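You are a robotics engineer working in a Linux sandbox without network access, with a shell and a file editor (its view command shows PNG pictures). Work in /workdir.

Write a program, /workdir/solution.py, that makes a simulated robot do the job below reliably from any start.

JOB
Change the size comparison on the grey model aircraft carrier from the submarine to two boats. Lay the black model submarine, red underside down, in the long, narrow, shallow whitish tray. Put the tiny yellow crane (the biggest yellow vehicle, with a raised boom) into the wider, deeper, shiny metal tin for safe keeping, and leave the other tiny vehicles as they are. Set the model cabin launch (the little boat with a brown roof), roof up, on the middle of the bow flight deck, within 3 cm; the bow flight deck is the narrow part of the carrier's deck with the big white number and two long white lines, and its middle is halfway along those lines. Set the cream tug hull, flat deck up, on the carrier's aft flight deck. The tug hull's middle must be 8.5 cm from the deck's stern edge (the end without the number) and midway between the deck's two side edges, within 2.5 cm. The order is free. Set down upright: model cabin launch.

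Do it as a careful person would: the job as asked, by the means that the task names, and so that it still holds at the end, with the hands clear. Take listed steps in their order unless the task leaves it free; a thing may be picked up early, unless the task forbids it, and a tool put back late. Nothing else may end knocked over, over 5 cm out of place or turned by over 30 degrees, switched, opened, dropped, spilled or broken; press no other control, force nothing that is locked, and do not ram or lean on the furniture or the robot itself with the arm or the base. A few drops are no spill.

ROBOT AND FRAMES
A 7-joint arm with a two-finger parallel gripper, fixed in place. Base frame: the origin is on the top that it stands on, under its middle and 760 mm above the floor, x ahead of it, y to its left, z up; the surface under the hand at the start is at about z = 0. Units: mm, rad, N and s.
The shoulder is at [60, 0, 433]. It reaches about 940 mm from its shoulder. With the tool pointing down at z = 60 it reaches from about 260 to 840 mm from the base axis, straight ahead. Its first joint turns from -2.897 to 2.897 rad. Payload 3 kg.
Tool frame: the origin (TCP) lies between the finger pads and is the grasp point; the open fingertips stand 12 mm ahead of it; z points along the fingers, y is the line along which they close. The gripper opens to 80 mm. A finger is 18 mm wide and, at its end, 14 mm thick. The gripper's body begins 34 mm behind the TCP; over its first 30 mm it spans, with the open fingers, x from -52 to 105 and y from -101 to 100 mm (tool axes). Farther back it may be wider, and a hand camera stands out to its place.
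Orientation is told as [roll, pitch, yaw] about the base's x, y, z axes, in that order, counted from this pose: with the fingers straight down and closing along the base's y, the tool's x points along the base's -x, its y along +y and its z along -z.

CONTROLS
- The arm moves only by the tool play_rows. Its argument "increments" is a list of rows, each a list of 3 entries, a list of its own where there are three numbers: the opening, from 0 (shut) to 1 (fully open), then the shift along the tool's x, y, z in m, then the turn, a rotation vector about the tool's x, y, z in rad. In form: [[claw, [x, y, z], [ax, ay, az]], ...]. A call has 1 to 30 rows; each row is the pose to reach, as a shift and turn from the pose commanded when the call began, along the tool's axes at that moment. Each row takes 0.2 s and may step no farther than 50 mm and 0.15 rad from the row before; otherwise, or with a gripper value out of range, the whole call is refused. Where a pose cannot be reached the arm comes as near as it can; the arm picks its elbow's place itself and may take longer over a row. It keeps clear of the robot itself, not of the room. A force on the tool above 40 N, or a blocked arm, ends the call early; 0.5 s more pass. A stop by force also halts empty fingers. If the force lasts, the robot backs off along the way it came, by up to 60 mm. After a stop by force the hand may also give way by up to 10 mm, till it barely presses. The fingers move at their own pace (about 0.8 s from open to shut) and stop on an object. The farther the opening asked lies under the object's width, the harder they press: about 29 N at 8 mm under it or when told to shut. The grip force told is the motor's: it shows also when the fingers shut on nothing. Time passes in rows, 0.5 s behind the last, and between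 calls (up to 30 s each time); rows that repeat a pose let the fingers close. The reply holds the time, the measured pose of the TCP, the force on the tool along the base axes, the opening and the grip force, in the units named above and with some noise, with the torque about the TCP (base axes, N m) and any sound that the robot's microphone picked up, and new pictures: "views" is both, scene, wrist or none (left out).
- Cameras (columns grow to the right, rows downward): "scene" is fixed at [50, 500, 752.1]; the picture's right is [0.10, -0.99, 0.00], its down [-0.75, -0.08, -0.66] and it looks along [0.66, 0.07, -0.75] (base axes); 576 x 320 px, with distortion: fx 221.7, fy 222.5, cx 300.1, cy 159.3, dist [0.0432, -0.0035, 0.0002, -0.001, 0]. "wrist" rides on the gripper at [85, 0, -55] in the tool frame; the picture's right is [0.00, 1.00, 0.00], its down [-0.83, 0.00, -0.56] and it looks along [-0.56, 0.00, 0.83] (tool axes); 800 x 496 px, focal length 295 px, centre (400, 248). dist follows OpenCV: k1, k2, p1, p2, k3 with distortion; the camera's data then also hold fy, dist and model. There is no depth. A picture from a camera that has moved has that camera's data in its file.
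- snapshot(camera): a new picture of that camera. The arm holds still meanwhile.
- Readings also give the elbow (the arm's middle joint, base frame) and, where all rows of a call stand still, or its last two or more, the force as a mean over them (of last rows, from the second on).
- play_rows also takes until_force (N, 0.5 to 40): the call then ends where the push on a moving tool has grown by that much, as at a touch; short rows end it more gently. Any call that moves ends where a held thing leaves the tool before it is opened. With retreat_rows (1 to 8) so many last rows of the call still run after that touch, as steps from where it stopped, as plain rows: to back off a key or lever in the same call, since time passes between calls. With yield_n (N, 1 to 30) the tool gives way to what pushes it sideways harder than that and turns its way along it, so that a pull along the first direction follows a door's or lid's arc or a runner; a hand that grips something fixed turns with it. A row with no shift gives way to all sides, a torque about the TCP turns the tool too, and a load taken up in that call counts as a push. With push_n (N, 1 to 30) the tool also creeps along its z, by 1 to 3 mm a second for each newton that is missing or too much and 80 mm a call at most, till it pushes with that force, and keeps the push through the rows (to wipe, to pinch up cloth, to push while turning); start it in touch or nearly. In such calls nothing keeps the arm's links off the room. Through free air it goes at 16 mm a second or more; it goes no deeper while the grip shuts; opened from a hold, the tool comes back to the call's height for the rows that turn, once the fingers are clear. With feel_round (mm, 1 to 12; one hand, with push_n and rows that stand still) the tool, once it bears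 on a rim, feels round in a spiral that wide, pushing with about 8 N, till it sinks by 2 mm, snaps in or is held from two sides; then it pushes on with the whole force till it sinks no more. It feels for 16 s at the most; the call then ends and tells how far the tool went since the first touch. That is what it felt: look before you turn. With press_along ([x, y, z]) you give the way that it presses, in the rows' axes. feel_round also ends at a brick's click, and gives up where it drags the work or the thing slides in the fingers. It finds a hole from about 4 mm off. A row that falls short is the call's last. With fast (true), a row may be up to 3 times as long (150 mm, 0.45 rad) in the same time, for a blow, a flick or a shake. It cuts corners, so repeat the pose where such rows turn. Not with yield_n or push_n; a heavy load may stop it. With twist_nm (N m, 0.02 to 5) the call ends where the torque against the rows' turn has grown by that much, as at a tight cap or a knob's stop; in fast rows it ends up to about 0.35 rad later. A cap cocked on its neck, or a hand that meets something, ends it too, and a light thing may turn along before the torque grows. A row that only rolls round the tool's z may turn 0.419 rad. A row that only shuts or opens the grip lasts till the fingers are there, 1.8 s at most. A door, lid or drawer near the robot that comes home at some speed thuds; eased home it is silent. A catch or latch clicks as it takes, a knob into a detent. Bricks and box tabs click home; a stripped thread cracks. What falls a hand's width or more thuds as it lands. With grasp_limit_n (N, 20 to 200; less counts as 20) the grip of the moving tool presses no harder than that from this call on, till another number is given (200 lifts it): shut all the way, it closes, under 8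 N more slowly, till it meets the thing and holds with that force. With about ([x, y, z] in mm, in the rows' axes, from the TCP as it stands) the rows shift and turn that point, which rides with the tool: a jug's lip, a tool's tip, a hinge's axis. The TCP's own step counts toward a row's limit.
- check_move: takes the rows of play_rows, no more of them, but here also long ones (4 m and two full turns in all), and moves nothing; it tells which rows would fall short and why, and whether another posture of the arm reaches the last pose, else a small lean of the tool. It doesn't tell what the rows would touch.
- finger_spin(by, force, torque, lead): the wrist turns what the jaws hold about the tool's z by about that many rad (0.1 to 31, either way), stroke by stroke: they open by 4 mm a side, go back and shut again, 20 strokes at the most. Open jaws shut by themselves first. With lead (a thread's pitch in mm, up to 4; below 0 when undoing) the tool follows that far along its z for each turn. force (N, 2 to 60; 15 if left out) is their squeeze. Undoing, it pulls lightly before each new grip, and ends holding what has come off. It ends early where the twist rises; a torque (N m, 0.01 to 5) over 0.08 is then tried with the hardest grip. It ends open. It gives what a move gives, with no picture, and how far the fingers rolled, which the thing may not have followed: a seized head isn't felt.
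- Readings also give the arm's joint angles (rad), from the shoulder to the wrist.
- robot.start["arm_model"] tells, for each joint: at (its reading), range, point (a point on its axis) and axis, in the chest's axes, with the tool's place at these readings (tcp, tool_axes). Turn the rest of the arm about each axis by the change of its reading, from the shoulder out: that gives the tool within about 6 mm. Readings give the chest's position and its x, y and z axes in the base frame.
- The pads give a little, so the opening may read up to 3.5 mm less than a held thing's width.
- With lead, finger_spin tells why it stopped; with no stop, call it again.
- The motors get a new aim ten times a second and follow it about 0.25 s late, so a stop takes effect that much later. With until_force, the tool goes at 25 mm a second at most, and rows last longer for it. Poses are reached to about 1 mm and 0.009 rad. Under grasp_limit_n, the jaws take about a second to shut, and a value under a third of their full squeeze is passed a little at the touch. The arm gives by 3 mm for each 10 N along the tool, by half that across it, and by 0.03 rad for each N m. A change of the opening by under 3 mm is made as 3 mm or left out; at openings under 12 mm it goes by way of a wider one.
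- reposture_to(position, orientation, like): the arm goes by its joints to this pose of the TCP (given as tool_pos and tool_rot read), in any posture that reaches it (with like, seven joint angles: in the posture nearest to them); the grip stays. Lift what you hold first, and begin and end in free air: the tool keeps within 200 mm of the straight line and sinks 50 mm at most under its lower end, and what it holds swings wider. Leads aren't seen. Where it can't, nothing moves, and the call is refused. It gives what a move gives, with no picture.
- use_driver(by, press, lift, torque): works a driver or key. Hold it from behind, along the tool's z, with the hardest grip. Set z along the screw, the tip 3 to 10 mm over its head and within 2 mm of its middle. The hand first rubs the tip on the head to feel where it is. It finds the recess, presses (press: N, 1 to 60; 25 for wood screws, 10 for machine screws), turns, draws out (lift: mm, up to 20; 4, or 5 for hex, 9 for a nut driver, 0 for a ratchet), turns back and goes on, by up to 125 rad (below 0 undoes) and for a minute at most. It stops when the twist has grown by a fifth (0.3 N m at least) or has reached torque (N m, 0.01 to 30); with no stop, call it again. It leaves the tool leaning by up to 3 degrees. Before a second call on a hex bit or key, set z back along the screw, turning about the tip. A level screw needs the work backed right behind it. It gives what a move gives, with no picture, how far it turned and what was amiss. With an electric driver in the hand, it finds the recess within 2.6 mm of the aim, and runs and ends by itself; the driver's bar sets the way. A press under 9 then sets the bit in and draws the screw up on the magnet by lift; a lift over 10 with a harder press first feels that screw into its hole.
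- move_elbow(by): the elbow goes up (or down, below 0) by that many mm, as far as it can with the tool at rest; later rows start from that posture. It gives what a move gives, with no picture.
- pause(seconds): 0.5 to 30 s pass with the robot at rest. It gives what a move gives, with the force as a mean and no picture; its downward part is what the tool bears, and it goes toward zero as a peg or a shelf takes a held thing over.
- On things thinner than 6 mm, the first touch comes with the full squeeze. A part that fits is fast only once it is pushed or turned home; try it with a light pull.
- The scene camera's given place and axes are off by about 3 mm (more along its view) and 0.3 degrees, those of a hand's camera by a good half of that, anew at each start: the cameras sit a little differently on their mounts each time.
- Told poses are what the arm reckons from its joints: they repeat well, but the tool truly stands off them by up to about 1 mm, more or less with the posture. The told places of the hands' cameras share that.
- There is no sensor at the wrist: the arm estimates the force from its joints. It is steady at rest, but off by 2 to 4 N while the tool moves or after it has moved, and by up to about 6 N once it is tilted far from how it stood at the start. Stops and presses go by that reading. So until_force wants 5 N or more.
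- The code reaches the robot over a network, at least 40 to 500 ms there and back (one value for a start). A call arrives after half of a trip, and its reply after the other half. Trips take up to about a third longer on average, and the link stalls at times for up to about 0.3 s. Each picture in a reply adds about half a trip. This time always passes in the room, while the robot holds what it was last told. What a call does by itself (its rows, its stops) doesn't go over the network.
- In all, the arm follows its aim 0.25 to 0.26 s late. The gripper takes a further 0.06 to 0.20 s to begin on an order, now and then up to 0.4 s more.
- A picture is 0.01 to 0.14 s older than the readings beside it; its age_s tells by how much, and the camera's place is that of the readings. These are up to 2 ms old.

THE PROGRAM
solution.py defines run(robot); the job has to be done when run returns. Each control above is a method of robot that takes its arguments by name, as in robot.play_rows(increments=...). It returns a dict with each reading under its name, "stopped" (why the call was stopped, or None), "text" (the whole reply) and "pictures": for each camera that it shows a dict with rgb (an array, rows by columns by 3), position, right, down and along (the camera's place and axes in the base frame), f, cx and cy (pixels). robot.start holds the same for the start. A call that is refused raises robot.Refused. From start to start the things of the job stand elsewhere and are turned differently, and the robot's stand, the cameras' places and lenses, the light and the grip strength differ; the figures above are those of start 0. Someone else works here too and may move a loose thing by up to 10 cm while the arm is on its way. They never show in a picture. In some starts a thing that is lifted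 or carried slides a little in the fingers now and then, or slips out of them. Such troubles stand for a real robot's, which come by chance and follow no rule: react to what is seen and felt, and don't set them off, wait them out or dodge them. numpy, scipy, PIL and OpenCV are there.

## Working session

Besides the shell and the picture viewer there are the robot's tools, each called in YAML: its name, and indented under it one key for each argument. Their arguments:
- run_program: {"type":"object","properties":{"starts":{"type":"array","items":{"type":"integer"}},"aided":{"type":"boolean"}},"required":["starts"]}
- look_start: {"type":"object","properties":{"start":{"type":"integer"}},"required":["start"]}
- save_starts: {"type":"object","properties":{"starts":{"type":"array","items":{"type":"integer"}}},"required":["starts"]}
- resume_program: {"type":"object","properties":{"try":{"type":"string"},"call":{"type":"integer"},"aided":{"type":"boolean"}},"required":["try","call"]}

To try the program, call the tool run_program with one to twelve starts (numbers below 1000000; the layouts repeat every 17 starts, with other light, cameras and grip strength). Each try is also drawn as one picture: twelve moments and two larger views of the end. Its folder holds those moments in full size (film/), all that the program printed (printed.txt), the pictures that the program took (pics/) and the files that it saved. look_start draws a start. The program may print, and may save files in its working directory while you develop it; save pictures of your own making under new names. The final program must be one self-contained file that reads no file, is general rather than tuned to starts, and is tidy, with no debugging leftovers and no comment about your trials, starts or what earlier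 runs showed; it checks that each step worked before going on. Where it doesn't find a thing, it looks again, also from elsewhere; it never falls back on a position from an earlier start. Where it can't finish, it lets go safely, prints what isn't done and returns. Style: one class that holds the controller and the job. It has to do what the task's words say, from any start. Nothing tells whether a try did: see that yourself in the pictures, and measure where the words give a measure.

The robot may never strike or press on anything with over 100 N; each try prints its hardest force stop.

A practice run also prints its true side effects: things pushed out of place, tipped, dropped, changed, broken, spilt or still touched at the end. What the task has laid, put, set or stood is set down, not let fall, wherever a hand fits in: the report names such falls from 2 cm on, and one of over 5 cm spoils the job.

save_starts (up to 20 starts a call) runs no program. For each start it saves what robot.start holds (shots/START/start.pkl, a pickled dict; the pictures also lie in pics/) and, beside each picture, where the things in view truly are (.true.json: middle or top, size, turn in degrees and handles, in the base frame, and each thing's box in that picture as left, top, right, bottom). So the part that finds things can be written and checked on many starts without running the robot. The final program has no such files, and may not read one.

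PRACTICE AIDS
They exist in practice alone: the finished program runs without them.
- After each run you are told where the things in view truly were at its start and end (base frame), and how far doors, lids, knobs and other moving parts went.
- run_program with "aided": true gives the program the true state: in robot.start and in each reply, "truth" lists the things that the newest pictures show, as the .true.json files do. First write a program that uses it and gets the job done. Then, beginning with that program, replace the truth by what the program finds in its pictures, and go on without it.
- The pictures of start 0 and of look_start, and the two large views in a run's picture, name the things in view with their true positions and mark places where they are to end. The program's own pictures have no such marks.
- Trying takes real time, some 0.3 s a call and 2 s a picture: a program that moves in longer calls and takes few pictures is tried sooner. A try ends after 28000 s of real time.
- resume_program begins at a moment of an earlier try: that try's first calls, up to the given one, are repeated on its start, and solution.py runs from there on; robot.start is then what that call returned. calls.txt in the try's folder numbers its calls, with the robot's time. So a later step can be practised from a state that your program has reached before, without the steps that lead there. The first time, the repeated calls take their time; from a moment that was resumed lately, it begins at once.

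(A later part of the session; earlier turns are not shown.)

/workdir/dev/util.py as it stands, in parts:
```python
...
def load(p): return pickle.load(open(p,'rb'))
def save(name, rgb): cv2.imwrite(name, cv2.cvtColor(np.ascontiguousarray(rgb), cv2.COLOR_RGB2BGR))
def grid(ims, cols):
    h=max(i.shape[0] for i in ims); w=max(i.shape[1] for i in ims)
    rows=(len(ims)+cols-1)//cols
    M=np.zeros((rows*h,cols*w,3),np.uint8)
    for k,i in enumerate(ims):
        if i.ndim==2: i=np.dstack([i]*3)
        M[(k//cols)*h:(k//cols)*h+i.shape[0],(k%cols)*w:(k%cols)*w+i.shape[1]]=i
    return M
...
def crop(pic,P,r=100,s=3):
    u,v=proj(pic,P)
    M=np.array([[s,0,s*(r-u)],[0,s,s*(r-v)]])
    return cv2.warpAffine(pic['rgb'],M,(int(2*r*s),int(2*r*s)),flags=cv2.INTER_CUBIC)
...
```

```bash
cd /workdir; for s in 1 8 14; do echo == $s; grep -v '^ *$' runs/006_start$s/printed.txt | grep -v 'check every' | cut -c1-170; done
```

```text
== 1
  16.1 plan submarine tray 13 cpu 0.3
  16.1   option 2.2 0 ((6.0, 0, 4.5, 17.5, 34.0, 0), 0, 0) [618.69 170.99  98.5    0.     0.     1.62] [320.31 167.99  20.5    0.     0.     1.52]
  28.2    inhand closed [ 5.9 -0.2 -0.5] dyaw -180.0 tilt 0 w 17.4 F 21.0 [-1.8, 2.0, 1.6]
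  30.6    inhand lifted [ 5.6 -0.4 -0.5] dyaw -180.0 tilt 0 w 17.4 F 21.2 [-0.5, 1.9, 0.5]
  34.4    inhand over [ 5.6  0.4 -0.7] dyaw 179.6 tilt 1 w 17.4 F 20.9 [0.4, -0.7, -1.0]
  36.7    inhand low [ 6.1 -0.1 -1.3] dyaw -179.9 tilt 0 w 17.4 F 20.7 [-1.5, 0.5, -1.8]
  39.8 set err [-0.219 -0.22   0.3    0.    -0.007 -0.001]
  39.8    inhand set [ 5.7  0.6 -0.3] dyaw -179.9 tilt 1 w 17.4 F 21.0 [-1.1, -0.9, -0.7]
  41.6    inhand eased [ 5.9 -0.  -0.2] dyaw -179.9 tilt 4 w 18.0 F 4.1 [-0.8, -0.7, -0.9]
  43.2    inhand out [ 5.9 -0.1 -0.8] dyaw -179.9 tilt 4 w 18.0 F 3.9 [-0.1, -0.4, -1.7]
  44.7    inhand open [ 6.  -0.2  8. ] dyaw -179.9 tilt 4 w 29.0 F 0.0 [-0.2, -0.3, -1.1]
  47.3 result submarine {'name': 'model submarine', 'centre': [320.0, 162.0, 21.0], 'size': [150.0, 24.0, 34.0], 'yaw': -93.0, 'tilt': 4, 'foot_top_z': [3.0, 39.0]} goal 
  50.7 plan crane tin 16 cpu 0.2
  50.7   option 1.8 0 ((-1.0, 0, 2.5, 6.0, 24.0, 0), 3.141592653589793, 0) [623.45 337.11  96.5    0.     0.    -1.1 ] [389.73 454.32  18.5    0.     0.    -0.75]
  67.6    inhand closed [0.4 0.1 5. ] dyaw -25.1 tilt 0 w 6.4 F 29.0 [0.0, 0.1, -0.4]
  69.9    inhand lifted [0.6 0.3 4.8] dyaw -25.1 tilt 0 w 6.4 F 29.7 [0.1, 0.8, -1.6]
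  73.5    inhand over [0.9 0.6 4.9] dyaw -24.9 tilt 0 w 6.4 F 29.2 [0.0, -0.6, 1.4]
  75.6    inhand low [0.9 0.6 4.5] dyaw -24.9 tilt 0 w 6.4 F 29.1 [1.0, -1.2, 1.8]
  78.8 set err [-0.331  0.042  0.5   -0.002  0.     0.005]
  78.8    inhand set [1.5 0.4 4.5] dyaw -25.4 tilt 0 w 6.4 F 29.6 [0.4, -0.8, 1.8]
  80.2    inhand open [0.8 1.  5.5] dyaw -25.4 tilt 0 w 18.3 F 0.0 [0.5, -0.9, 1.8]
  82.8 result crane {'name': 'tiny crash crane', 'centre': [389.0, 456.0, 14.0], 'size': [17.0, 13.0, 21.0], 'yaw': -68.0, 'tilt': 0, 'foot_top_z': [4.0, 25.0]} goal [389
  82.8 plan launch carrier 12 cpu 0.5
  82.8   option 23.9 11 ((-4.5, 90, 14.0, 24.0, 34.0, 15), 3.141592653589793, -10) [238.   163.5   26.38   0.    -0.17   3.14] [652.   524.5  108.38   0.    -0.17  -0.  ]
  97.3    TRUTH moved model cabin launch [238.0, 159.0, 16.0] -90.0 -> [254.0, 233.0, 16.0] -89.0 0 tcp [237.8, 162.6, 57.6]
  97.3 plan launch carrier 21 cpu 1.0
  97.3   option 13.2 0 ((-2.0, 0, 2.5, 20.0, 36.0, 0), 3.141592653589793, 25) [253.97 235.    16.18   0.     0.44   1.59] [652.   527.    98.18   0.     0.44  -1.57]
 112.1    inhand closed [ 1.8 -0.5  1.1] dyaw -179.3 tilt 0 w 18.6 F 21.1 [-1.2, 0.2, 1.2]
 114.4    inhand lifted [ 1.2 -0.1  1.3] dyaw -179.3 tilt 0 w 18.6 F 20.9 [-2.1, 1.3, -0.8]
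 123.0    inhand over [ 1.1 -0.2  1.2] dyaw -179.6 tilt 0 w 18.6 F 20.2 [1.1, -0.1, -1.1]
 125.4    inhand low [1.7 0.3 0.9] dyaw 179.9 tilt 0 w 18.6 F 20.2 [-0.3, -0.5, -0.2]
 128.5 set err [-0.363  0.41   0.8    0.     0.002  0.004]
 128.5    inhand set [ 1.1 -0.2  1.6] dyaw -179.6 tilt 0 w 18.6 F 20.4 [-0.8, -0.7, -1.0]
 129.9    inhand open [ 1.  -0.1  1.6] dyaw -179.6 tilt 0 w 30.4 F 0.1 [-0.5, -0.7, -0.9]
 132.6 result launch {'name': 'model cabin launch', 'centre': [652.0, 529.0, 98.0], 'size': [53.0, 20.0, 31.0], 'yaw': 91.0, 'tilt': 0, 'foot_top_z': [82.0, 113.0]} goal 
 132.6 plan tug carrier 19 cpu 0.1
 132.6   option 0.1 0 ((0.0, 0, 2.5, 36.0, 54.0, 0), 0, 0) [355.   587.    14.5    0.     0.     1.66] [637.   164.    96.5    0.     0.     1.57]
 150.1    inhand closed [ 0.1 -0.5  4.7] dyaw 179.7 tilt 0 w 34.8 F 21.1 [-1.2, 0.9, 0.4]
 152.5    inhand lifted [-0.1 -0.1  4.8] dyaw 179.7 tilt 0 w 34.8 F 20.8 [-3.0, 1.3, 0.3]
 157.8    inhand over [-0.6 -0.4  4.5] dyaw 179.7 tilt 0 w 34.8 F 20.9 [-2.5, 1.4, 0.1]
 160.0    inhand low [0.5 0.5 5.3] dyaw 179.7 tilt 0 w 34.8 F 20.9 [-0.8, -0.2, -0.4]
 163.3 set err [ 0.089 -0.043  0.1    0.    -0.001  0.   ]
 163.3    inhand set [ 0.1 -0.4  4.8] dyaw 179.7 tilt 0 w 34.8 F 21.2 [-0.4, -0.1, -0.4]
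 164.8    inhand open [ 0.1 -0.4  4.8] dyaw 179.7 tilt 0 w 46.7 F 0.1 [-0.6, -0.1, -0.3]
 167.4 result tug {'name': 'tug hull', 'centre': [637.0, 164.0, 92.0], 'size': [100.0, 36.0, 20.0], 'yaw': -90.0, 'tilt': 0, 'foot_top_z': [82.0, 102.0]} goal [637.  164.
.
== 8
  16.1 plan submarine tray 20 cpu 0.2
  16.1   option 0.2 0 ((6.0, 0, 4.5, 17.5, 34.0, 0), 0, 0) [ 629.01 -245.54   98.5     0.      0.      0.84] [404.82 -46.7   20.5    0.     0.     1.08]
  25.9    inhand closed [ 6.7  0.  -0.9] dyaw -179.8 tilt 0 w 17.5 F 21.4 [-1.3, 0.1, 1.3]
  27.6    inhand lifted [ 6.1 -0.4 -1.2] dyaw -179.8 tilt 0 w 17.5 F 21.1 [-0.6, 1.0, -1.6]
  30.9    inhand over [ 6.1 -0.4  3.7] dyaw -179.7 tilt 1 w 17.1 F 21.0 [1.0, -0.4, 0.2]
  32.5    inhand low [ 6.2 -0.7  3.2] dyaw -179.7 tilt 1 w 17.1 F 21.3 [-1.5, 0.0, 1.6]
  35.1 STOPPED stopped in row 9: the force on the tool changed by as much as was asked; the commanded pose now lies on the row's line, as far along as the tool got [405.1
  35.1 set err [-0.081  1.257  4.6    0.006 -0.006  0.002]
  35.1    inhand set [ 6.8 -0.2  3.7] dyaw -179.9 tilt 0 w 17.1 F 20.7 [-0.7, -0.2, 2.2]
  36.6    inhand eased [ 6.7 -0.3  3.8] dyaw -179.9 tilt 2 w 17.5 F 10.2 [-1.9, -0.2, 1.8]
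  38.0    inhand out [ 6.1 -1.   3.1] dyaw -179.9 tilt 2 w 17.5 F 10.7 [-0.9, 0.3, -1.4]
  39.2    inhand open [ 6.2 -0.9 11. ] dyaw -179.9 tilt 2 w 29.4 F 0.1 [-1.0, 0.3, -1.1]
  41.7 result submarine {'name': 'model submarine', 'centre': [403.0, -52.0, 21.0], 'size': [150.0, 24.0, 34.0], 'yaw': -118.0, 'tilt': 2, 'foot_top_z': [4.0, 39.0]} goal
  44.5 plan crane tin 14 cpu 0.2
  44.5   option 0.8 0 ((-1.0, 0, 2.5, 6.0, 24.0, 0), 3.141592653589793, 0) [ 750.69 -131.95   96.5     0.      0.     -1.88] [668.5  140.13  18.5    0.     0.    -1.05]
  58.7    inhand closed [1.2 0.1 4. ] dyaw -25.1 tilt 0 w 6.5 F 20.7 [-1.5, -0.1, 1.2]
  60.5    inhand lifted [1.7 0.2 3.3] dyaw -25.0 tilt 0 w 6.5 F 21.0 [-0.9, 1.9, 0.0]
  63.7    inhand over [ 1.4 -0.1  4.3] dyaw -25.3 tilt 0 w 6.5 F 21.4 [-0.7, -0.8, 1.0]
  65.5    inhand low [1.5 0.5 4.2] dyaw -25.2 tilt 0 w 6.5 F 20.8 [-0.7, 0.8, 2.1]
  68.1 set err [-0.45   0.333  1.2   -0.004  0.003  0.001]
  68.1    inhand set [0.7 0.3 4.2] dyaw -25.2 tilt 0 w 6.5 F 21.3 [-1.2, 1.6, 1.9]
  69.4    inhand open [0.7 0.3 5.2] dyaw -25.2 tilt 0 w 18.4 F 0.0 [-1.2, 1.5, 1.9]
  71.8 result crane {'name': 'tiny crash crane', 'centre': [668.0, 141.0, 14.0], 'size': [17.0, 13.0, 21.0], 'yaw': -85.0, 'tilt': 0, 'foot_top_z': [4.0, 25.0]} goal [668
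  71.8 plan launch carrier 22 cpu 4.2
  71.8   option 38.6 0 ((-4.5, 90, 14.0, 24.0, 34.0, 15), 0, 35) [590.18 -16.82  27.99   0.     0.61  -0.79] [904.04 -20.41 109.99   0.     0.61   2.62]
  83.0 STOPPED stopped in row 7: the force on the tool changed by as much as was asked; the commanded pose now lies on the row's line, as far along as the tool got [590.6
  83.0 TROUBLE launch touch
  83.0 plan launch carrier 22 cpu 4.1
  83.0   option 38.6 0 ((-4.5, 90, 14.0, 24.0, 34.0, 15), 0, 35) [590.18 -16.82  27.99   0.     0.61  -0.79] [904.04 -20.41 109.99   0.     0.61   2.62]
  93.2 STOPPED stopped in row 7: the force on the tool changed by as much as was asked; the commanded pose now lies on the row's line, as far along as the tool got [590.7
  93.2 TROUBLE launch touch
  93.2 plan launch carrier 21 cpu 4.2
  93.2   option 39.1 0 ((-4.5, 90, 14.0, 24.0, 34.0, 15), 0, 30) [592.18 -16.82  26.89   0.     0.52  -0.79] [904.04 -20.41 109.89   0.     0.52   2.62]
 105.3    inhand closed [-5.5 -3.5 13. ] dyaw -90.0 tilt 0 w 19.4 F 20.7 [-0.7, -0.6, 8.5]
 107.1    inhand lifted [-5.  -3.4 12.9] dyaw -90.2 tilt 1 w 19.4 F 20.7 [-1.1, 2.3, 0.2]
 115.4    inhand over [-7.8 -3.4 18.2] dyaw -89.9 tilt 5 w 18.8 F 21.3 [-1.7, 1.6, -1.4]
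 117.2    inhand low [-7.5 -3.5 18.1] dyaw -89.9 tilt 5 w 18.8 F 20.8 [-1.1, 0.8, 0.5]
 120.0 STOPPED stopped in row 9: the force on the tool changed by as much as was asked; the commanded pose now lies on the row's line, as far along as the tool got [903.5
 120.0 set err [ 0.315 -0.679  5.9    0.001 -0.002  0.007]
 120.0    inhand set [-7.8 -3.7 17.3] dyaw -90.4 tilt 4 w 18.8 F 21.5 [0.9, 0.3, -0.9]
 121.3    inhand open [-8.6 -3.2 16.9] dyaw -89.4 tilt 0 w 31.0 F 0.0 [1.1, 0.0, -1.4]
 123.7 result launch {'name': 'model cabin launch', 'centre': [906.0, -18.0, 98.0], 'size': [53.0, 20.0, 31.0], 'yaw': 61.0, 'tilt': 0, 'foot_top_z': [82.0, 113.0]} goal 
 123.7 plan tug carrier 16 cpu 0.3
 123.7   option 11.5 0 ((-14.0, 0, 2.5, 36.0, 54.0, 6), 0, -10) [789.   257.28  14.88   0.    -0.17   0.87] [ 627.69 -273.9    96.88    0.     -0.17    0.79]
 137.9    inhand closed [-13.2  -0.4   7. ] dyaw 180.0 tilt 0 w 35.0 F 21.3 [-1.0, 1.2, 1.5]
 139.4 STOPPED stopped in row 5: the held thing left the tool; the commanded pose is now the measured one [789.2, 257.7, 47.0] [0.1, 1.0, -0.9] 0.0 stopped in row 5: the 
 139.4    inhand lifted [-4.9 -0.8 38.4] dyaw -175.0 tilt 0 w 0.0 F 16.5 [0.1, 1.0, -0.9]
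 139.4    inhand lost [-4.9 -0.8 38.4] dyaw -175.0 tilt 0 w 0.0 F 16.5 [0.1, 1.0, -0.9]
 141.8 lost {'name': 'tug hull', 'centre': [797.0, 266.0, 10.0], 'size': [100.0, 36.0, 20.0], 'yaw': -125.0, 'tilt': 0, 'foot_top_z': [0.0, 20.0]}
 141.8 TROUBLE tug stopped in row 5: the held thing left the tool; the commanded pose is now the measured one
 141.8 plan tug carrier 17 cpu 0.3
 141.8   option 10.1 0 ((-14.0, 0, 2.5, 36.0, 54.0, 6), 0, -10) [788.97 254.53  14.88   0.    -0.17   0.96] [ 627.69 -273.9    96.88    0.     -0.17    0.79]
 149.8    inhand closed [-13.   -0.3   7.6] dyaw -179.9 tilt 0 w 35.0 F 20.9 [-1.0, 0.1, 1.5]
 151.7    inhand lifted [-12.7   0.    7.5] dyaw -179.9 tilt 0 w 35.0 F 20.8 [-0.4, -0.2, -0.5]
 156.9    inhand over [-12.2  -0.8   7.1] dyaw -179.9 tilt 0 w 35.0 F 21.6 [1.5, 0.5, -0.8]
 158.7    inhand low [-11.8  -0.4   7.2] dyaw 180.0 tilt 0 w 35.0 F 20.8 [0.5, -0.9, 3.2]
 161.3 set err [-0.319 -0.158  0.3   -0.006  0.     0.003]
 161.3    inhand set [-13.    0.1   7.9] dyaw 180.0 tilt 0 w 35.0 F 20.6 [1.0, 0.8, 1.6]
 162.5    inhand open [-13.4   0.5   8.1] dyaw -179.9 tilt 0 w 46.9 F 0.0 [-0.6, 1.0, 1.1]
 164.9 result tug {'name': 'tug hull', 'centre': [638.0, -264.0, 92.0], 'size': [100.0, 36.0, 20.0], 'yaw': -135.0, 'tilt': 0, 'foot_top_z': [82.0, 102.0]} goal [ 637.6 -
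.
== 14
  15.1 plan submarine tray 23 cpu 0.2
  15.1   option 0.7 0 ((6.0, 0, 4.5, 17.5, 34.0, 0), 0, 0) [618.69 220.99  98.5    0.     0.     1.62] [303.91 217.25  20.5    0.     0.     1.06]
  25.2    inhand closed [ 6.6 -0.2  0.3] dyaw -179.9 tilt 0 w 17.4 F 21.1 [0.2, -0.7, 1.7]
  27.1    inhand lifted [ 6.1 -0.4  0.1] dyaw -179.9 tilt 0 w 17.4 F 21.5 [-0.4, -0.1, -1.4]
  30.3    inhand over [ 6.5 -0.5 -0. ] dyaw 179.8 tilt 0 w 17.4 F 21.9 [1.2, 1.6, -0.3]
  31.9    inhand low [ 6.7 -0.2 -0.5] dyaw -179.7 tilt 0 w 17.4 F 21.9 [0.6, 0.8, 2.0]
  34.5 set err [ 0.279 -0.532  1.     0.004  0.    -0.003]
  34.5    inhand set [ 6.6 -0.1  0.3] dyaw -179.7 tilt 0 w 17.4 F 21.7 [-0.3, 2.4, 1.4]
  36.1    inhand eased [5.8 0.7 1.3] dyaw 180.0 tilt 9 w 17.9 F 4.2 [-0.8, 1.2, 1.9]
  37.5    inhand out [6.4 0.6 0.8] dyaw 180.0 tilt 9 w 17.9 F 3.8 [-0.3, 0.5, -1.0]
  39.1    inhand open [6.1 1.3 8.6] dyaw 180.0 tilt 9 w 28.9 F 0.0 [-0.4, 0.5, -1.0]
  41.6 result submarine {'name': 'model submarine', 'centre': [301.0, 212.0, 21.0], 'size': [150.0, 24.0, 34.0], 'yaw': -119.0, 'tilt': 9, 'foot_top_z': [2.0, 40.0]} goal
  43.9 plan crane tin 15 cpu 0.2
  43.9   option 1.3 0 ((-1.0, 0, 2.5, 6.0, 24.0, 0), 3.141592653589793, 0) [623.45 387.11  96.5    0.     0.    -1.1 ] [248.98 403.19  18.5    0.     0.     0.19]
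  49.8    TRUTH moved tiny crash crane [623.0, 388.0, 92.0] -90.0 -> [641.0, 320.0, 92.0] -90.0 0 tcp None
  49.8 plan crane tin 0 cpu 0.1
  49.8 plan crane bench 0 cpu 0.1
  49.8 TROUBLE crane no plan
  54.0 plan crane tin 0 cpu 0.1
  54.0 plan crane bench 0 cpu 0.1
  54.0 TROUBLE crane no plan
  55.5 plan crane tin 0 cpu 0.1
  55.5 plan crane bench 0 cpu 0.1
  55.5 TROUBLE crane no plan
  55.5 plan launch carrier 28 cpu 2.2
  55.5   option 29.4 10 ((-4.5, 90, 14.0, 24.0, 34.0, 15), 0, 30) [441.   499.5   27.89   0.     0.52   0.  ] [652.   574.5  109.89   0.     0.52   3.14]
  66.8    inhand closed [-7.2 -3.8 11.2] dyaw -91.0 tilt 0 w 19.2 F 21.1 [1.6, 1.7, 5.9]
  68.7    inhand lifted [-7.2 -3.5 11.9] dyaw -91.0 tilt 0 w 19.2 F 21.3 [0.0, 0.7, -0.7]
  78.2    inhand over [-6.7 -2.8 12.8] dyaw -91.2 tilt 0 w 19.2 F 21.0 [0.2, 1.1, -1.0]
  80.0    inhand low [-6.2 -3.7 12.2] dyaw -91.2 tilt 0 w 19.2 F 21.6 [0.5, 0.1, 0.8]
  82.8 set err [-0.6    0.5    0.5   -0.002  0.001  0.004]
  82.8    inhand set [-6.9 -3.2 11.9] dyaw -91.2 tilt 0 w 19.2 F 21.4 [0.0, 1.4, 0.9]
  84.2    inhand open [-6.6 -4.3 13.3] dyaw -91.2 tilt 0 w 31.2 F 0.0 [0.1, 1.4, 0.6]
  86.6 result launch {'name': 'model cabin launch', 'centre': [652.0, 580.0, 98.0], 'size': [53.0, 20.0, 31.0], 'yaw': 89.0, 'tilt': 0, 'foot_top_z': [82.0, 113.0]} goal 
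  86.6 plan tug carrier 19 cpu 0.1
  86.6   option 0.1 0 ((0.0, 0, 2.5, 36.0, 54.0, 0), 0, 0) [447.   625.    14.5    0.     0.     1.66] [637.   214.    96.5    0.     0.     1.57]
  98.6    inhand closed [-0.4  0.1  4.5] dyaw -179.9 tilt 0 w 34.6 F 19.7 [-0.5, 1.5, 0.3]
 100.4    inhand lifted [-0.7  0.1  4.2] dyaw -179.9 tilt 0 w 34.6 F 19.9 [0.2, 1.1, -1.4]
 104.8    inhand over [ 0.1 -0.2  3.8] dyaw -179.9 tilt 0 w 34.6 F 19.2 [-0.6, 1.0, 0.7]
 106.9    inhand low [-0.4  0.1  4. ] dyaw -179.9 tilt 0 w 34.6 F 19.6 [0.7, 1.1, 1.2]
 109.5 set err [ 0.036 -0.884  0.2   -0.001 -0.002  0.   ]
 109.5    inhand set [-0.3  0.2  4.7] dyaw -179.9 tilt 0 w 34.6 F 20.2 [1.2, -0.2, 1.9]
 110.7    inhand open [-0.2  0.2  4.7] dyaw -179.9 tilt 0 w 46.8 F 0.1 [1.2, -0.2, 2.2]
 113.1 result tug {'name': 'tug hull', 'centre': [637.0, 213.0, 92.0], 'size': [100.0, 36.0, 20.0], 'yaw': -90.0, 'tilt': 0, 'foot_top_z': [82.0, 102.0]} goal [637.  214.
.
```

```bash
cd /workdir; for s in 0 2 3 5 15; do echo == $s; grep -v '^ *$' runs/006_start$s/printed.txt | grep -E 'inhand (closed|set|lost)|TRUTH|TROUBLE|ODD|STOP|SHORT|plan .* 0 ' | cut -c1-170; done
```

```text
== 0
  18.7    TRUTH moved model submarine [619.0, 215.0, 99.0] -87.0 -> [657.0, 265.0, 98.0] -91.0 25 tcp [619.9, 220.6, 177.6]
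  34.1    TRUTH moved model submarine [655.0, 265.0, 99.0] -91.0 -> [660.0, 265.0, 98.0] -91.0 31 tcp [655.0, 248.9, 97.8]
  34.1    inhand closed [14.2  4.6  7.9] dyaw 0.4 tilt 31 w 17.4 F 24.0 [0.2, 0.5, 0.9]
  49.5    inhand set [13.2  3.7  9. ] dyaw 0.6 tilt 32 w 17.4 F 24.0 [-0.6, 0.9, 2.4]
  74.2    inhand closed [1.8 0.9 4.6] dyaw -25.1 tilt 0 w 6.4 F 26.2 [0.6, 1.2, -0.4]
  83.7    inhand set [1.3 0.2 4.6] dyaw -25.0 tilt 0 w 6.4 F 25.9 [-0.4, 1.7, -0.2]
 100.5    inhand closed [-6.1 -2.8 12.3] dyaw -90.0 tilt 0 w 19.4 F 21.4 [1.5, -0.9, 5.6]
 114.9    inhand set [-6.6 -3.7 13.5] dyaw -89.8 tilt 3 w 18.9 F 20.3 [0.5, -1.0, 4.1]
 132.1    inhand closed [ 0.6 -0.9  5.3] dyaw -179.6 tilt 0 w 34.6 F 22.7 [0.4, 1.4, 1.1]
 144.0    inhand set [ 0.7 -0.6  5.6] dyaw -179.6 tilt 0 w 34.6 F 22.9 [-0.5, 0.6, 0.2]
== 2
  27.2    inhand closed [ 6.   0.1 -0.8] dyaw 179.9 tilt 0 w 17.4 F 21.5 [3.0, 0.7, -0.8]
  36.3 STOPPED stopped in row 9: the force on the tool changed by as much as was asked; the commanded pose now lies on the row's line, as far along as the tool got [288.7
  36.3    inhand set [6.1 0.3 1.6] dyaw 179.9 tilt 1 w 17.1 F 20.5 [3.2, 0.9, 0.5]
  52.8    TRUTH moved tiny crash crane [623.0, 438.0, 92.0] -90.0 -> [597.0, 368.0, 92.0] -87.0 0 tcp None
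  68.1    inhand closed [-1.4 -0.3  5.1] dyaw 154.3 tilt 0 w 6.3 F 34.6 [1.8, -0.4, 0.1]
  76.8    inhand set [-1.2 -0.3  5.4] dyaw 154.5 tilt 0 w 6.3 F 34.0 [3.0, 1.6, -0.5]
  96.8    inhand closed [1.5 0.1 1.8] dyaw 179.7 tilt 0 w 18.6 F 21.3 [2.0, 0.6, -0.6]
 108.1    inhand set [ 1.2 -0.1  1.7] dyaw 179.5 tilt 4 w 18.6 F 21.8 [2.5, 0.2, 0.3]
 126.7    inhand closed [-11.5   0.1  10.2] dyaw -179.9 tilt 0 w 35.1 F 20.9 [2.3, 1.8, -0.8]
 137.7    inhand set [-10.9   0.5  10.5] dyaw -179.6 tilt 0 w 35.1 F 21.3 [1.7, -0.3, -0.8]
== 3
  25.6    inhand closed [ 5.5  0.6 -0.5] dyaw 179.5 tilt 4 w 17.3 F 22.7 [-0.3, -0.3, 2.3]
  34.7    inhand set [ 6.3  0.5 -0.9] dyaw 179.5 tilt 4 w 17.3 F 23.0 [-0.6, 0.2, 2.4]
  59.0    inhand closed [ 1.3 -0.5  5.3] dyaw -25.0 tilt 1 w 6.5 F 29.7 [-1.6, 0.3, 2.1]
  72.4    inhand set [ 2.3 -0.2  5.1] dyaw -24.7 tilt 0 w 6.5 F 29.4 [-1.1, 0.7, 2.1]
  92.3    inhand closed [-7.4  4.5 13.2] dyaw 89.4 tilt 0 w 19.4 F 23.9 [-1.7, -1.2, 12.5]
 104.4    inhand set [-8.4  4.1 12.5] dyaw 89.3 tilt 1 w 19.2 F 23.2 [-0.6, -0.3, 1.7]
 124.0    inhand closed [ 1.  -0.1  5. ] dyaw -179.7 tilt 0 w 34.9 F 24.1 [0.2, -1.2, 2.9]
 135.2    inhand set [0.1 0.2 4.5] dyaw 179.7 tilt 0 w 34.9 F 23.4 [0.0, -1.0, 1.6]
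== 5
  27.8    inhand closed [ 5.9 -0.4 -0.5] dyaw -179.6 tilt 1 w 17.4 F 22.0 [0.4, 0.2, 0.3]
  38.0    inhand set [ 5.  -0.1 -0.3] dyaw -179.7 tilt 1 w 17.4 F 21.2 [1.5, -0.8, -0.3]
  65.0    inhand closed [1.1 0.7 3.9] dyaw -25.0 tilt 0 w 6.3 F 28.4 [-0.1, 1.0, -2.0]
  75.7    inhand set [ 0.4 -0.3  3.2] dyaw -25.2 tilt 1 w 6.3 F 28.2 [0.9, -0.7, 0.2]
  92.1    inhand closed [-3.6 -3.8 11.1] dyaw -91.3 tilt 4 w 19.2 F 21.9 [0.7, 0.3, 3.5]
 106.8    inhand set [-3.1 -3.4 10.4] dyaw -90.5 tilt 4 w 19.2 F 21.7 [0.1, 0.3, -0.5]
 123.5    inhand closed [-1.1 -0.5  4.7] dyaw 179.8 tilt 0 w 34.8 F 19.6 [-0.4, -1.2, -0.9]
 135.4    inhand set [-0.1 -0.7  4.3] dyaw 179.7 tilt 0 w 34.8 F 19.4 [1.0, 0.3, -0.1]
== 15
  19.2    TRUTH moved model submarine [619.0, 215.0, 99.0] -87.0 -> [660.0, 301.0, 97.0] -96.0 45 tcp [618.0, 222.2, 178.2]
  19.2 plan submarine tray 0 cpu 0.0
  19.2 plan submarine bench 0 cpu 0.0
  19.2 TROUBLE submarine no plan
  37.3    inhand closed [ 1.  -0.3  4.8] dyaw -25.3 tilt 1 w 6.5 F 23.7 [0.7, -0.2, 1.7]
  46.7    inhand set [1.2 0.1 4.3] dyaw -24.7 tilt 0 w 6.5 F 23.2 [-1.0, -0.2, 2.5]
  59.5 STOPPED stopped in row 7: the force on the tool changed by as much as was asked; the commanded pose now lies on the row's line, as far along as the tool got [215.3
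  59.5 TROUBLE launch touch
  67.7 STOPPED stopped in row 7: the force on the tool changed by as much as was asked; the commanded pose now lies on the row's line, as far along as the tool got [215.4
  67.7 TROUBLE launch touch
  76.0 STOPPED stopped in row 7: the force on the tool changed by as much as was asked; the commanded pose now lies on the row's line, as far along as the tool got [215.4
  76.0 TROUBLE launch touch
  87.2    inhand closed [-14.1  -0.6   4.3] dyaw 179.9 tilt 0 w 34.6 F 23.5 [-0.2, 0.5, 1.9]
  99.2    inhand set [-14.6  -0.4   4.7] dyaw 179.9 tilt 0 w 34.6 F 22.9 [0.1, -0.6, 2.3]
```

```bash
cd /workdir/dev; cat > data.py <<'EOF'
import pickle, glob, json, cv2, numpy as np, os
def runlog(run):
    d='/workdir/runs/'+run
    log=pickle.load(open(d+'/log.pkl','rb'))
    files=sorted(glob.glob(d+'/pics/*_wrist.json'))
    meta=[json.load(open(f)) for f in files]
    k=0
    for e in log:
        pos=np.array(e['pic']['position'])
        for j in range(k,len(files)):
            if np.abs(np.array(meta[j]['position'])-pos).max()<0.11 and not files[j].endswith('000_wrist.json'):
                e['file']=files[j][:-5]+'.png'; k=j+1; break
        e['run']=run
    return log
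def pic(e):
    p={k:(np.array(v,float) if isinstance(v,(list,tuple)) else v) for k,v in e['pic'].items()}
    p['rgb']=cv2.cvtColor(cv2.imread(e['file']),cv2.COLOR_BGR2RGB); return p
EOF
python3 -c "
from data import *; from util import *
L=runlog('006_start0'); print([(e['tag'],e.get('file','')[-13:-10]) for e in L]); print(L[0]['pic']); print(json.dumps(L[3]['truth'])[:3500])
L2=runlog('006_start8')
save('/tmp/a.png',grid([pic(e)['rgb'] for e in L[:2]+L2[:2]],2))
"
```

```text
[('survey', '002'), ('survey', '005'), ('survey', '007'), ('look_carrier', '010'), ('look_tray', '012'), ('hover_submarine', '016'), ('hover_submarine', '021'), ('near_submarine', '023'), ('closed_submarine', '028'), ('lifted_submarine', '030'), ('over_submarine', '034'), ('low_submarine', '036'), ('after_submarine', '044'), ('look_tin', '046'), ('hover_crane', '051'), ('near_crane', '053'), ('closed_crane', '058'), ('lifted_crane', '060'), ('over_crane', '063'), ('low_crane', '065'), ('after_crane', '070'), ('hover_launch', '074'), ('near_launch', '076'), ('closed_launch', '081'), ('lifted_launch', '083'), ('over_launch', '087'), ('low_launch', '089'), ('after_launch', '094'), ('hover_tug', '098'), ('near_tug', '100'), ('closed_tug', '105'), ('lifted_tug', '107'), ('over_tug', '110'), ('low_tug', '112'), ('after_tug', '117'), ('end_carrier', '119'), ('end_table', '121')]
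{'position': array([ 505.5, -236.9,  458.2]), 'right': array([0.4698, 0.8827, 0.0017]), 'down': array([ 0.8799, -0.4684,  0.0801]), 'along': array([ 0.0714, -0.0361, -0.9967]), 'f': 294.9, 'cx': 400.0, 'cy': 248.0, 'age_s': 0.025}
{"model submarine": {"name": "model submarine", "centre": [619.0, 215.0, 99.0], "size": [150.0, 24.0, 34.0], "yaw": -87.0, "tilt": 0, "foot_top_z": [82.0, 116.0]}, "weighing tray/top": {"name": "weighing tray", "top": [324.0, 156.0, 1.0], "size": [172.0, 48.0], "yaw": -86.0}, "tiny crash crane": {"name": "tiny crash crane", "centre": [623.0, 388.0, 92.0], "size": [17.0, 13.0, 21.0], "yaw": -90.0, "tilt": 0, "foot_top_z": [82.0, 103.0]}, "offcut tin": {"name": "offcut tin", "centre": [394.0, 483.0, 14.0], "size": [130.0, 90.0, 28.0], "yaw": -64.0, "tilt": 0, "foot_top_z": [0.0, 28.0]}, "model cabin launch": {"name": "model cabin launch", "centre": [249.0, 443.0, 16.0], "size": [53.0, 20.0, 31.0], "yaw": -90.0, "tilt": 0, "foot_top_z": [0.0, 31.0]}, "bow flight deck/top": {"name": "bow flight deck", "top": [652.0, 580.0, 82.0], "size": [120.0, 44.0], "yaw": -90.0}, "tug hull": {"name": "tug hull", "centre": [362.0, 682.0, 10.0], "size": [100.0, 36.0, 20.0], "yaw": -85.0, "tilt": 0, "foot_top_z": [0.0, 20.0]}, "aft flight deck/top": {"name": "aft flight deck", "top": [638.0, 215.0, 82.0], "size": [170.0, 60.0], "yaw": -90.0}, "instruction booklet": {"name": "instruction booklet", "centre": [464.0, 130.0, 1.0], "size": [210.0, 148.0, 2.0], "yaw": -91.0, "tilt": 0, "foot_top_z": [0.0, 2.0]}, "plain light sprue rod": {"name": "plain light sprue rod", "centre": [529.0, 141.0, 4.0], "size": [31.0, 3.0, 3.0], "yaw": -90.0, "tilt": 0, "foot_top_z": [3.0, 6.0]}, "kitchen timer": {"name": "kitchen timer", "centre": [520.0, -210.0, 17.0], "size": [62.0, 62.0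, 34.0], "yaw": -90.0, "tilt": 0, "foot_top_z": [0.0, 35.0]}, "light runner with three pins": {"name": "light runner with three pins", "centre": [518.0, 155.0, 5.0], "size": [47.0, 8.0, 4.0], "yaw": -90.0, "tilt": 0, "foot_top_z": [3.0, 7.0]}, "stubby thick light offcut": {"name": "stubby thick light offcut", "centre": [490.0, 162.0, 5.0], "size": [18.0, 6.0, 4.0], "yaw": -90.0, "tilt": 0, "foot_top_z": [3.0, 7.0]}, "thin dark sprue rod": {"name": "thin dark sprue rod", "centre": [497.0, 164.0, 4.0], "size": [25.0, 4.0, 2.0], "yaw": -87.0, "tilt": 0, "foot_top_z": [3.0, 5.0]}, "masking tape": {"name": "masking tape", "centre": [500.0, -350.0, 13.0], "size": [112.0, 112.0, 25.0], "yaw": -90.0, "tilt": 0, "foot_top_z": [0.0, 25.0]}, "thick dark runner with an end pin": {"name": "thick dark runner with an end pin", "centre": [531.0, 188.0, 5.0], "size": [55.0, 11.0, 4.0], "yaw": -90.0, "tilt": 0, "foot_top_z": [3.0, 7.0]}, "long light runner with a short branch": {"name": "long light runner with a short branch", "centre": [508.0, 180.0, 5.0], "size": [94.0, 16.0, 4.0], "yaw": -90.0, "tilt": 0, "foot_top_z": [3.0, 7.0]}, "dark T-shaped runner": {"name": "dark T-shaped runner", "centre": [521.0, 205.0, 5.0], "size": [50.0, 10.0, 4.0], "yaw": -90.0, "tilt": 0, "foot_top_z": [3.0, 7.0]}, "long light runner with a long branch": {"name": "long light runner with a long branch", "centre": [497.0, 186.0, 5.0], "size": [103.0, 22.0, 4.0], "yaw": -90.0, "tilt": 0, "foot_top_z": [3.0, 7.0]}, "short light pinned offcut": {"name": "short light pinned offcut", "centre": [500.0, 200.0, 4.0], "size": [20.0, 5.0, 3.0], "yaw": -90.0, "tilt": 0, "foot_top_z": [3.0, 6.0]}, "tiny tow tractor": {"name": "tiny tow tractor", "centre": [622.0, 444.0, 87.0], "size": [6.0, 5.0, 10.0], "yaw": -90.0, "tilt":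 0, "foot_top_z": [82.0, 92.0]}, "tiny fire truck": {"name": "tiny fire truck", "centre": [626.0, 472.0, 89.0], "size": [8.
```

View /tmp/a.png

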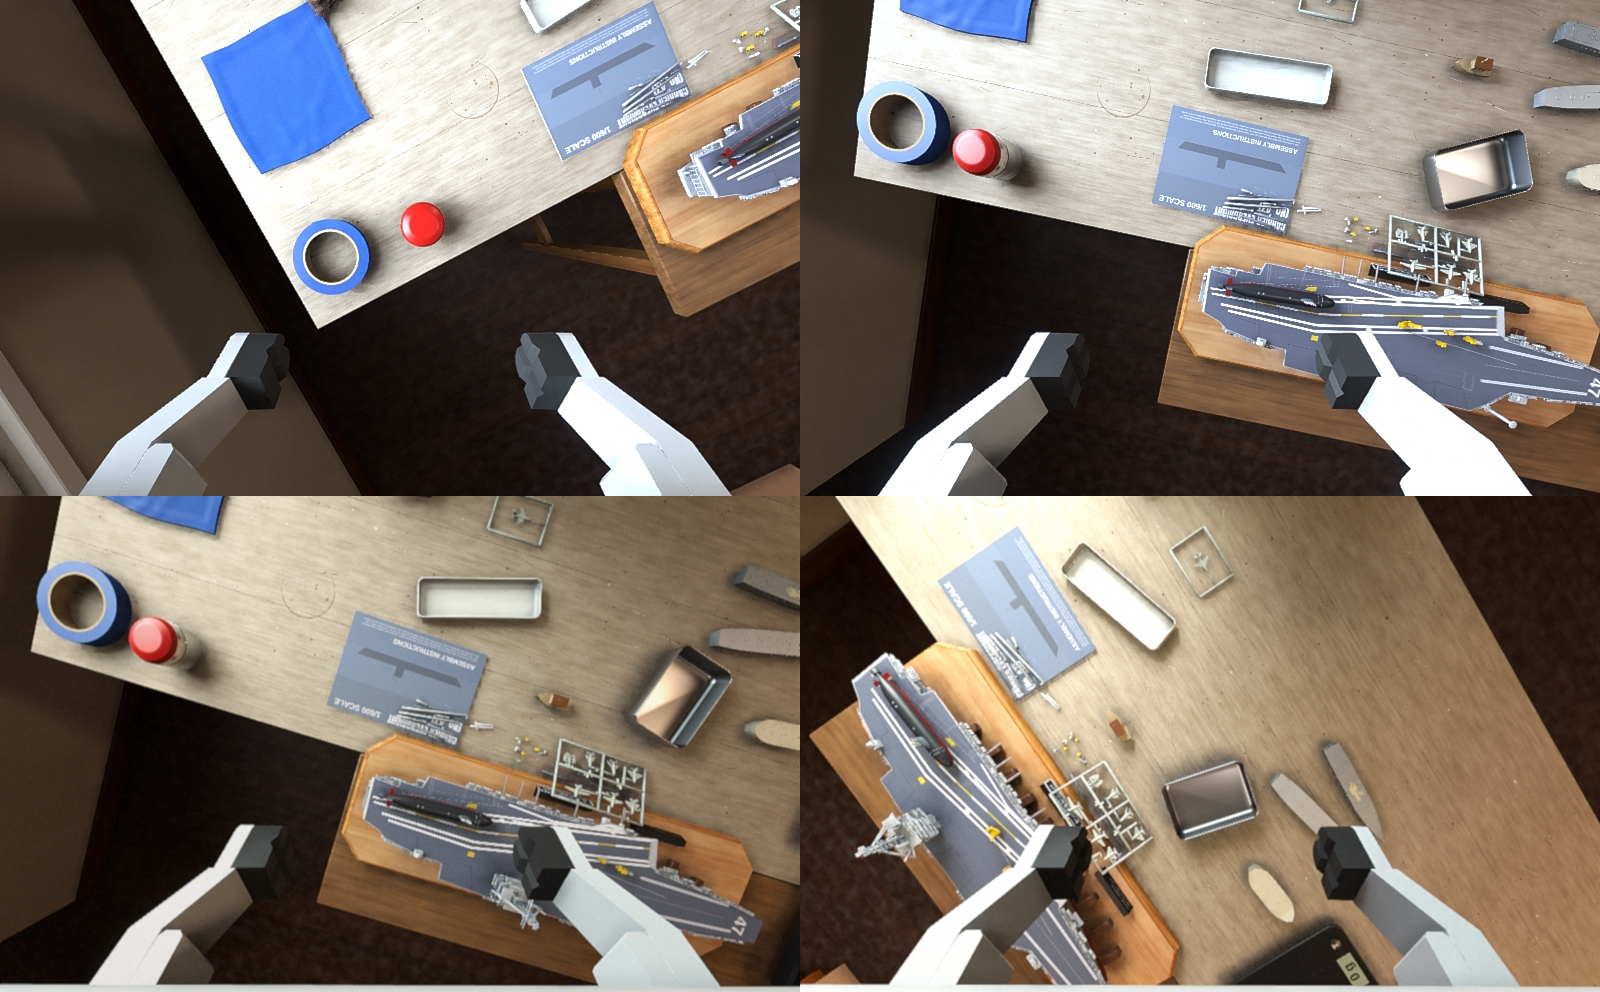

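```bash
cd /workdir/dev; python3 -c "
from data import *; from util import *
ims=[]
for run in ['006_start0','006_start15','006_start3','006_start8']:
    L=runlog(run)
    for tag,key,r in [('hover_submarine','model submarine',150),('hover_crane','tiny crash crane',60),('hover_launch','model cabin launch',80),('hover_tug','tug hull',130)]:
        e=[e for e in L if e['tag']==tag][-1]; p=pic(e)
        ims.append(cv2.resize(crop(p,e['truth'][key]['centre'],r,3),(400,400),interpolation=cv2.INTER_AREA))
save('/tmp/a.png',grid(ims,4))
"
```

```text
(no output)
```

View /tmp/a.png

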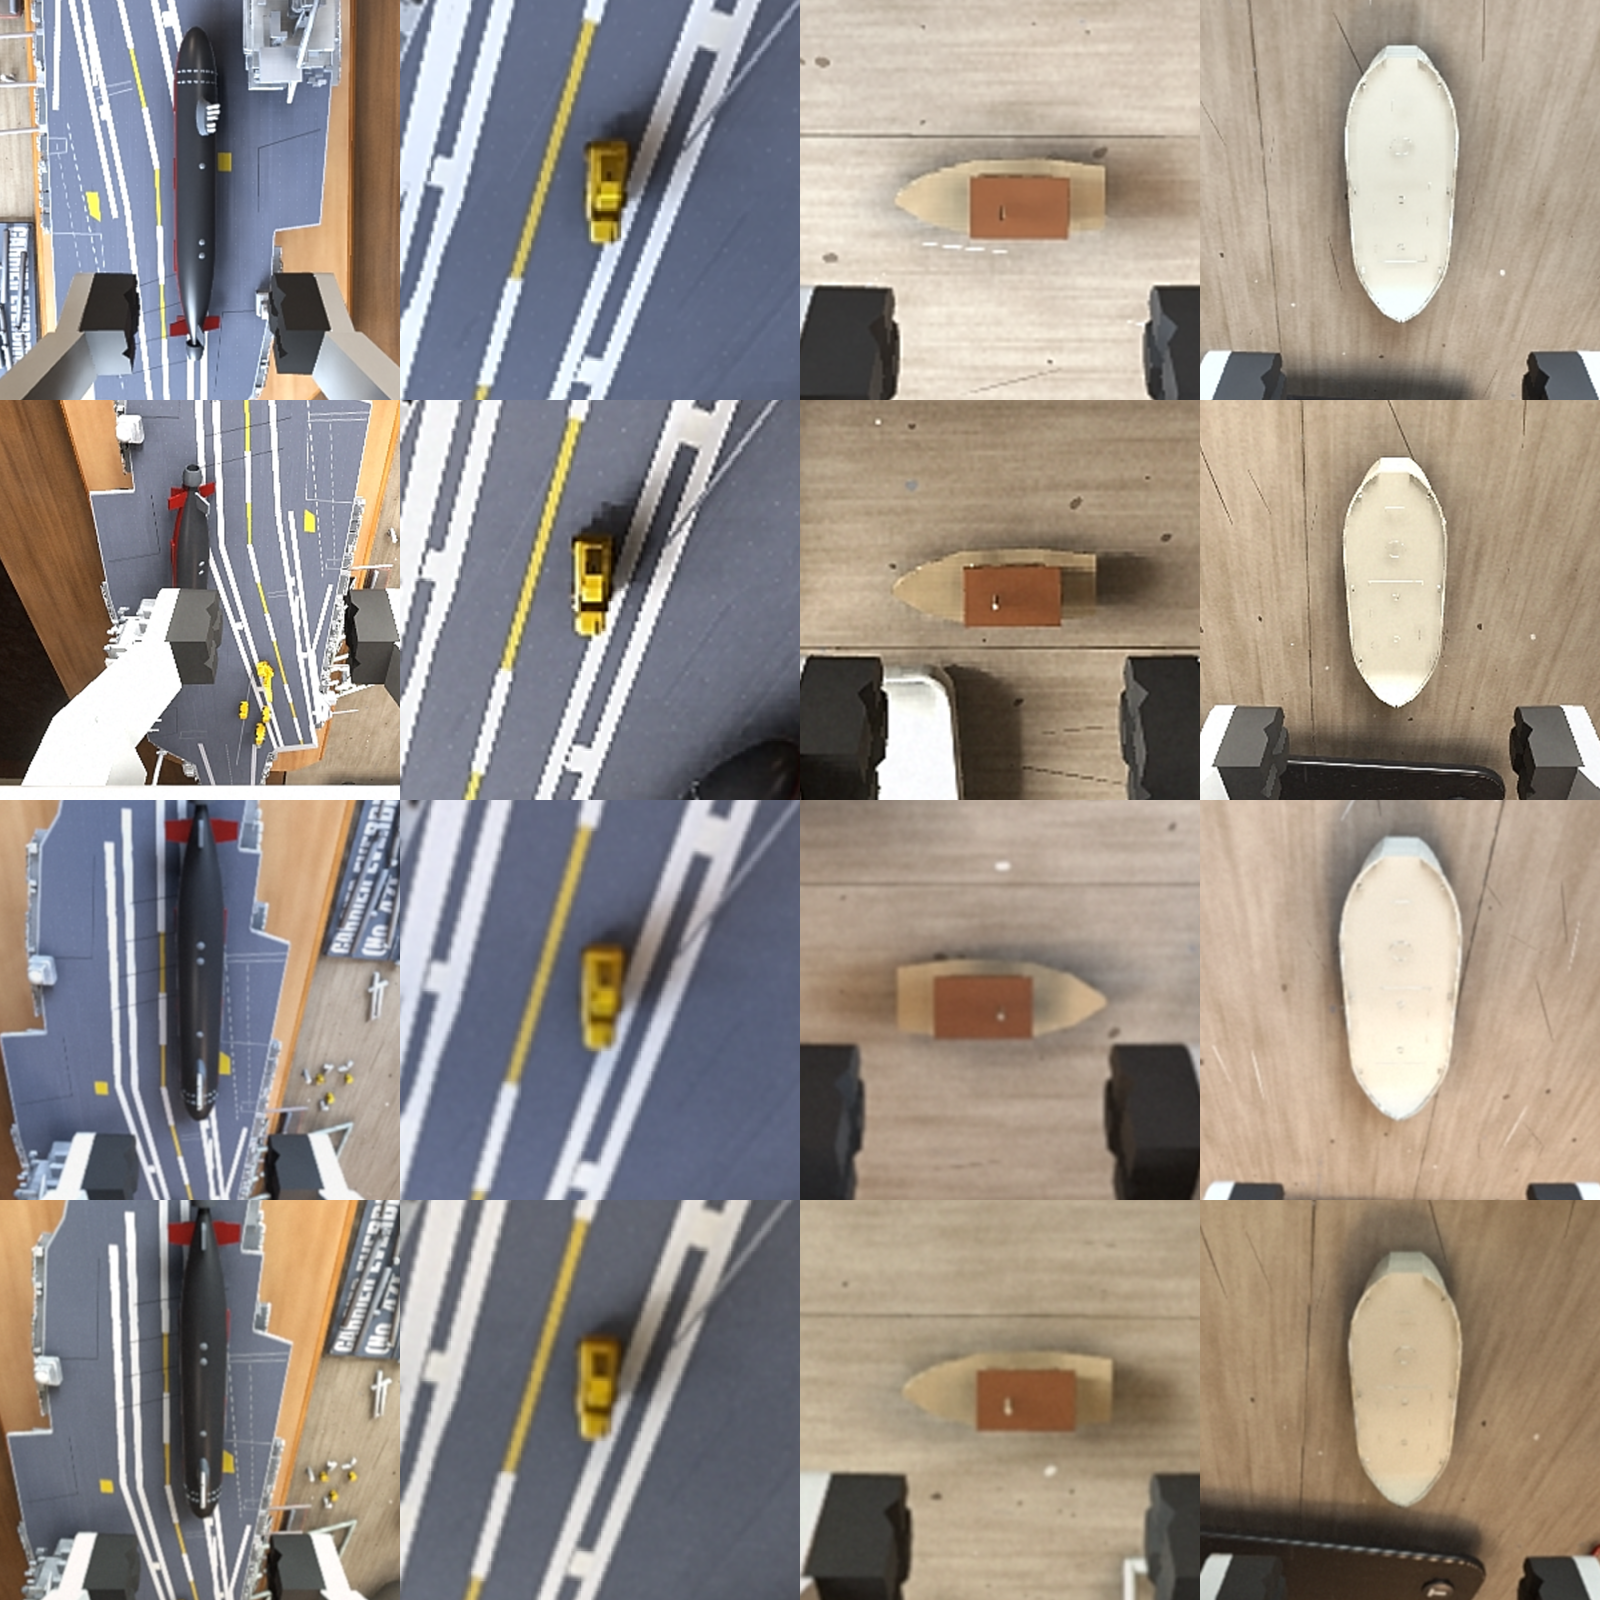

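```bash
cd /workdir/dev; python3 -c "
from data import *; from util import *
for s in (0,1,2,3,5,8,14,15):
    L=runlog('006_start%d'%s)
    print(s,[(round(e['state']['clock']),e['truth']['model submarine']['tilt']) for e in L[4::3]], L[-1]['truth']['model submarine']['tilt'])
"; ls ../runs/003_start0/v*.pkl ../runs/002_start0/v*.pkl | sed 's/.*\///' | tr '\n' ' '; cat base.py
python3 -c "
from ov1 import *
ims=[]
for n in ['island','islandtop']:
    pic=L(n)['pic']; print(pic['position']); ims.append(crop(pic,(700,330,125),130,3))
save('/tmp/a.png',grid(ims,2))"
```

```text
0 [(15, 0), (29, 19), (45, 32), (59, 15), (74, 15), (81, 15), (95, 15), (110, 15), (125, 15), (134, 15), (148, 15)] 15
1 [(16, 0), (28, 0), (37, 0), (59, 4), (70, 4), (83, 4), (104, 4), (114, 4), (133, 4), (150, 4), (160, 4), (175, 4)] 4
2 [(16, 0), (27, 0), (34, 0), (53, 0), (68, 0), (74, 0), (92, 0), (104, 0), (120, 0), (128, 0), (141, 0)] 0
3 [(15, 0), (26, 4), (32, 4), (52, 2), (61, 2), (76, 2), (92, 2), (102, 2), (119, 2), (130, 2), (142, 2)] 2
5 [(17, 0), (28, 1), (35, 1), (57, 4), (67, 4), (80, 4), (92, 4), (104, 4), (117, 4), (131, 4), (143, 4)] 4
8 [(16, 0), (26, 0), (32, 1), (52, 2), (60, 2), (72, 2), (89, 2), (101, 2), (115, 2), (131, 2), (139, 2), (143, 2), (152, 2), (165, 2)] 2
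14 [(15, 0), (25, 0), (32, 0), (50, 9), (60, 9), (69, 9), (87, 9), (99, 9), (107, 9), (119, 9)] 9
15 [(15, 0), (31, 45), (39, 45), (50, 45), (64, 45), (74, 45), (87, 45), (97, 45), (109, 45)] 45
v01_survey0.pkl v02_survey1.pkl v03_carrier.pkl v04_crane.pkl v05_crane2.pkl v06_sub.pkl v07_sub2.pkl v08_tray.pkl v09_tin.pkl v10_launch.pkl v11_launch2.pkl v12_tug.pkl v13_tug2.pkl v14_bow.pkl v01_hand_side.pkl v02_hand_back.pkl v03_hand_obl.pkl v04_hand_front.pkl v05_open0.5.pkl v06_open0.25.pkl v07_open0.0.pkl v08_sublow.pkl v09_cranelow.pkl v10_island.pkl v11_mast.pkl v12_islandtop.pkl v13_masttop.pkl v14_subtop.pkl v15_cranetop.pkl v16_launchtop.pkl v17_tugtop.pkl v18_traytop.pkl import pickle, os, sys
import numpy as np
from scipy.spatial.transform import Rotation as Rot
DOWN = np.diag([-1., 1., -1.])
CAM_AT = np.array([85., 0, -55.])
def rot_of(rpy): return Rot.from_euler('xyz', rpy).as_matrix() @ DOWN
def rpy_of(R): return Rot.from_matrix(R @ DOWN).as_euler('xyz')
def att(heading, pitch=0., roll=0.): return rot_of([roll, pitch, heading])
class X:
    def __init__(s, robot):
        s.r = robot; s.last = robot.start; s.claw = 1.0; s.n = 0
        s.m = robot.start['arm_model']
        s.truth = {}
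        s.note(robot.start)
    def note(s, rep):
        for t in rep.get('truth') or []:
            if t['name'] not in s.truth or 'top' not in t or 'top' in s.truth[t['name']]: s.truth[t['name']] = t
    def pose(s): return np.array(s.last['tool_pos'], float), rot_of(s.last['tool_rot'])
    def go(s, p, R, step=40., **kw):
        p0, R0 = s.pose()
        d = R0.T @ (np.array(p) - p0); w = Rot.from_matrix(R0.T @ R).as_rotvec()
        n = int(max(1, np.ceil(np.linalg.norm(d) / step), np.ceil(np.linalg.norm(w) / 0.13)))
        rows = [[s.claw, list(d * (i + 1) / n / 1000), list(w * (i + 1) / n)] for i in range(n)]
        s.last = s.r.play_rows(increments=rows, **kw)
        print('go', np.round(p), '->', s.last['tool_pos'], s.last['tool_rot'], s.last['stopped'], s.last['joint angles'], s.last['ft_force'], s.last['clock'])
        return s.last
    def shot(s, tag, cam='wrist'):
        rep = s.r.snapshot(camera=cam); s.note(rep)
        s.n += 1
        pickle.dump({'pic': rep['pictures'][cam], 'last': {k: v for k, v in s.last.items() if k != 'pictures'}, 'truth': rep.get('truth'), 'all': dict(s.truth)}, open(f'v{s.n:02d}_{tag}.pkl', 'wb'))
        return rep
    def view(s, target, dist, heading, pitch, tag):
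        R = att(heading, pitch)
        along = R @ np.array([-0.562, 0, 0.827])
        c = np.array(target) - dist * along
        s.go(c - R @ CAM_AT, R)
        return s.shot(tag)
[450.  318.9 188.9]
[690.6 332.  369. ]
```

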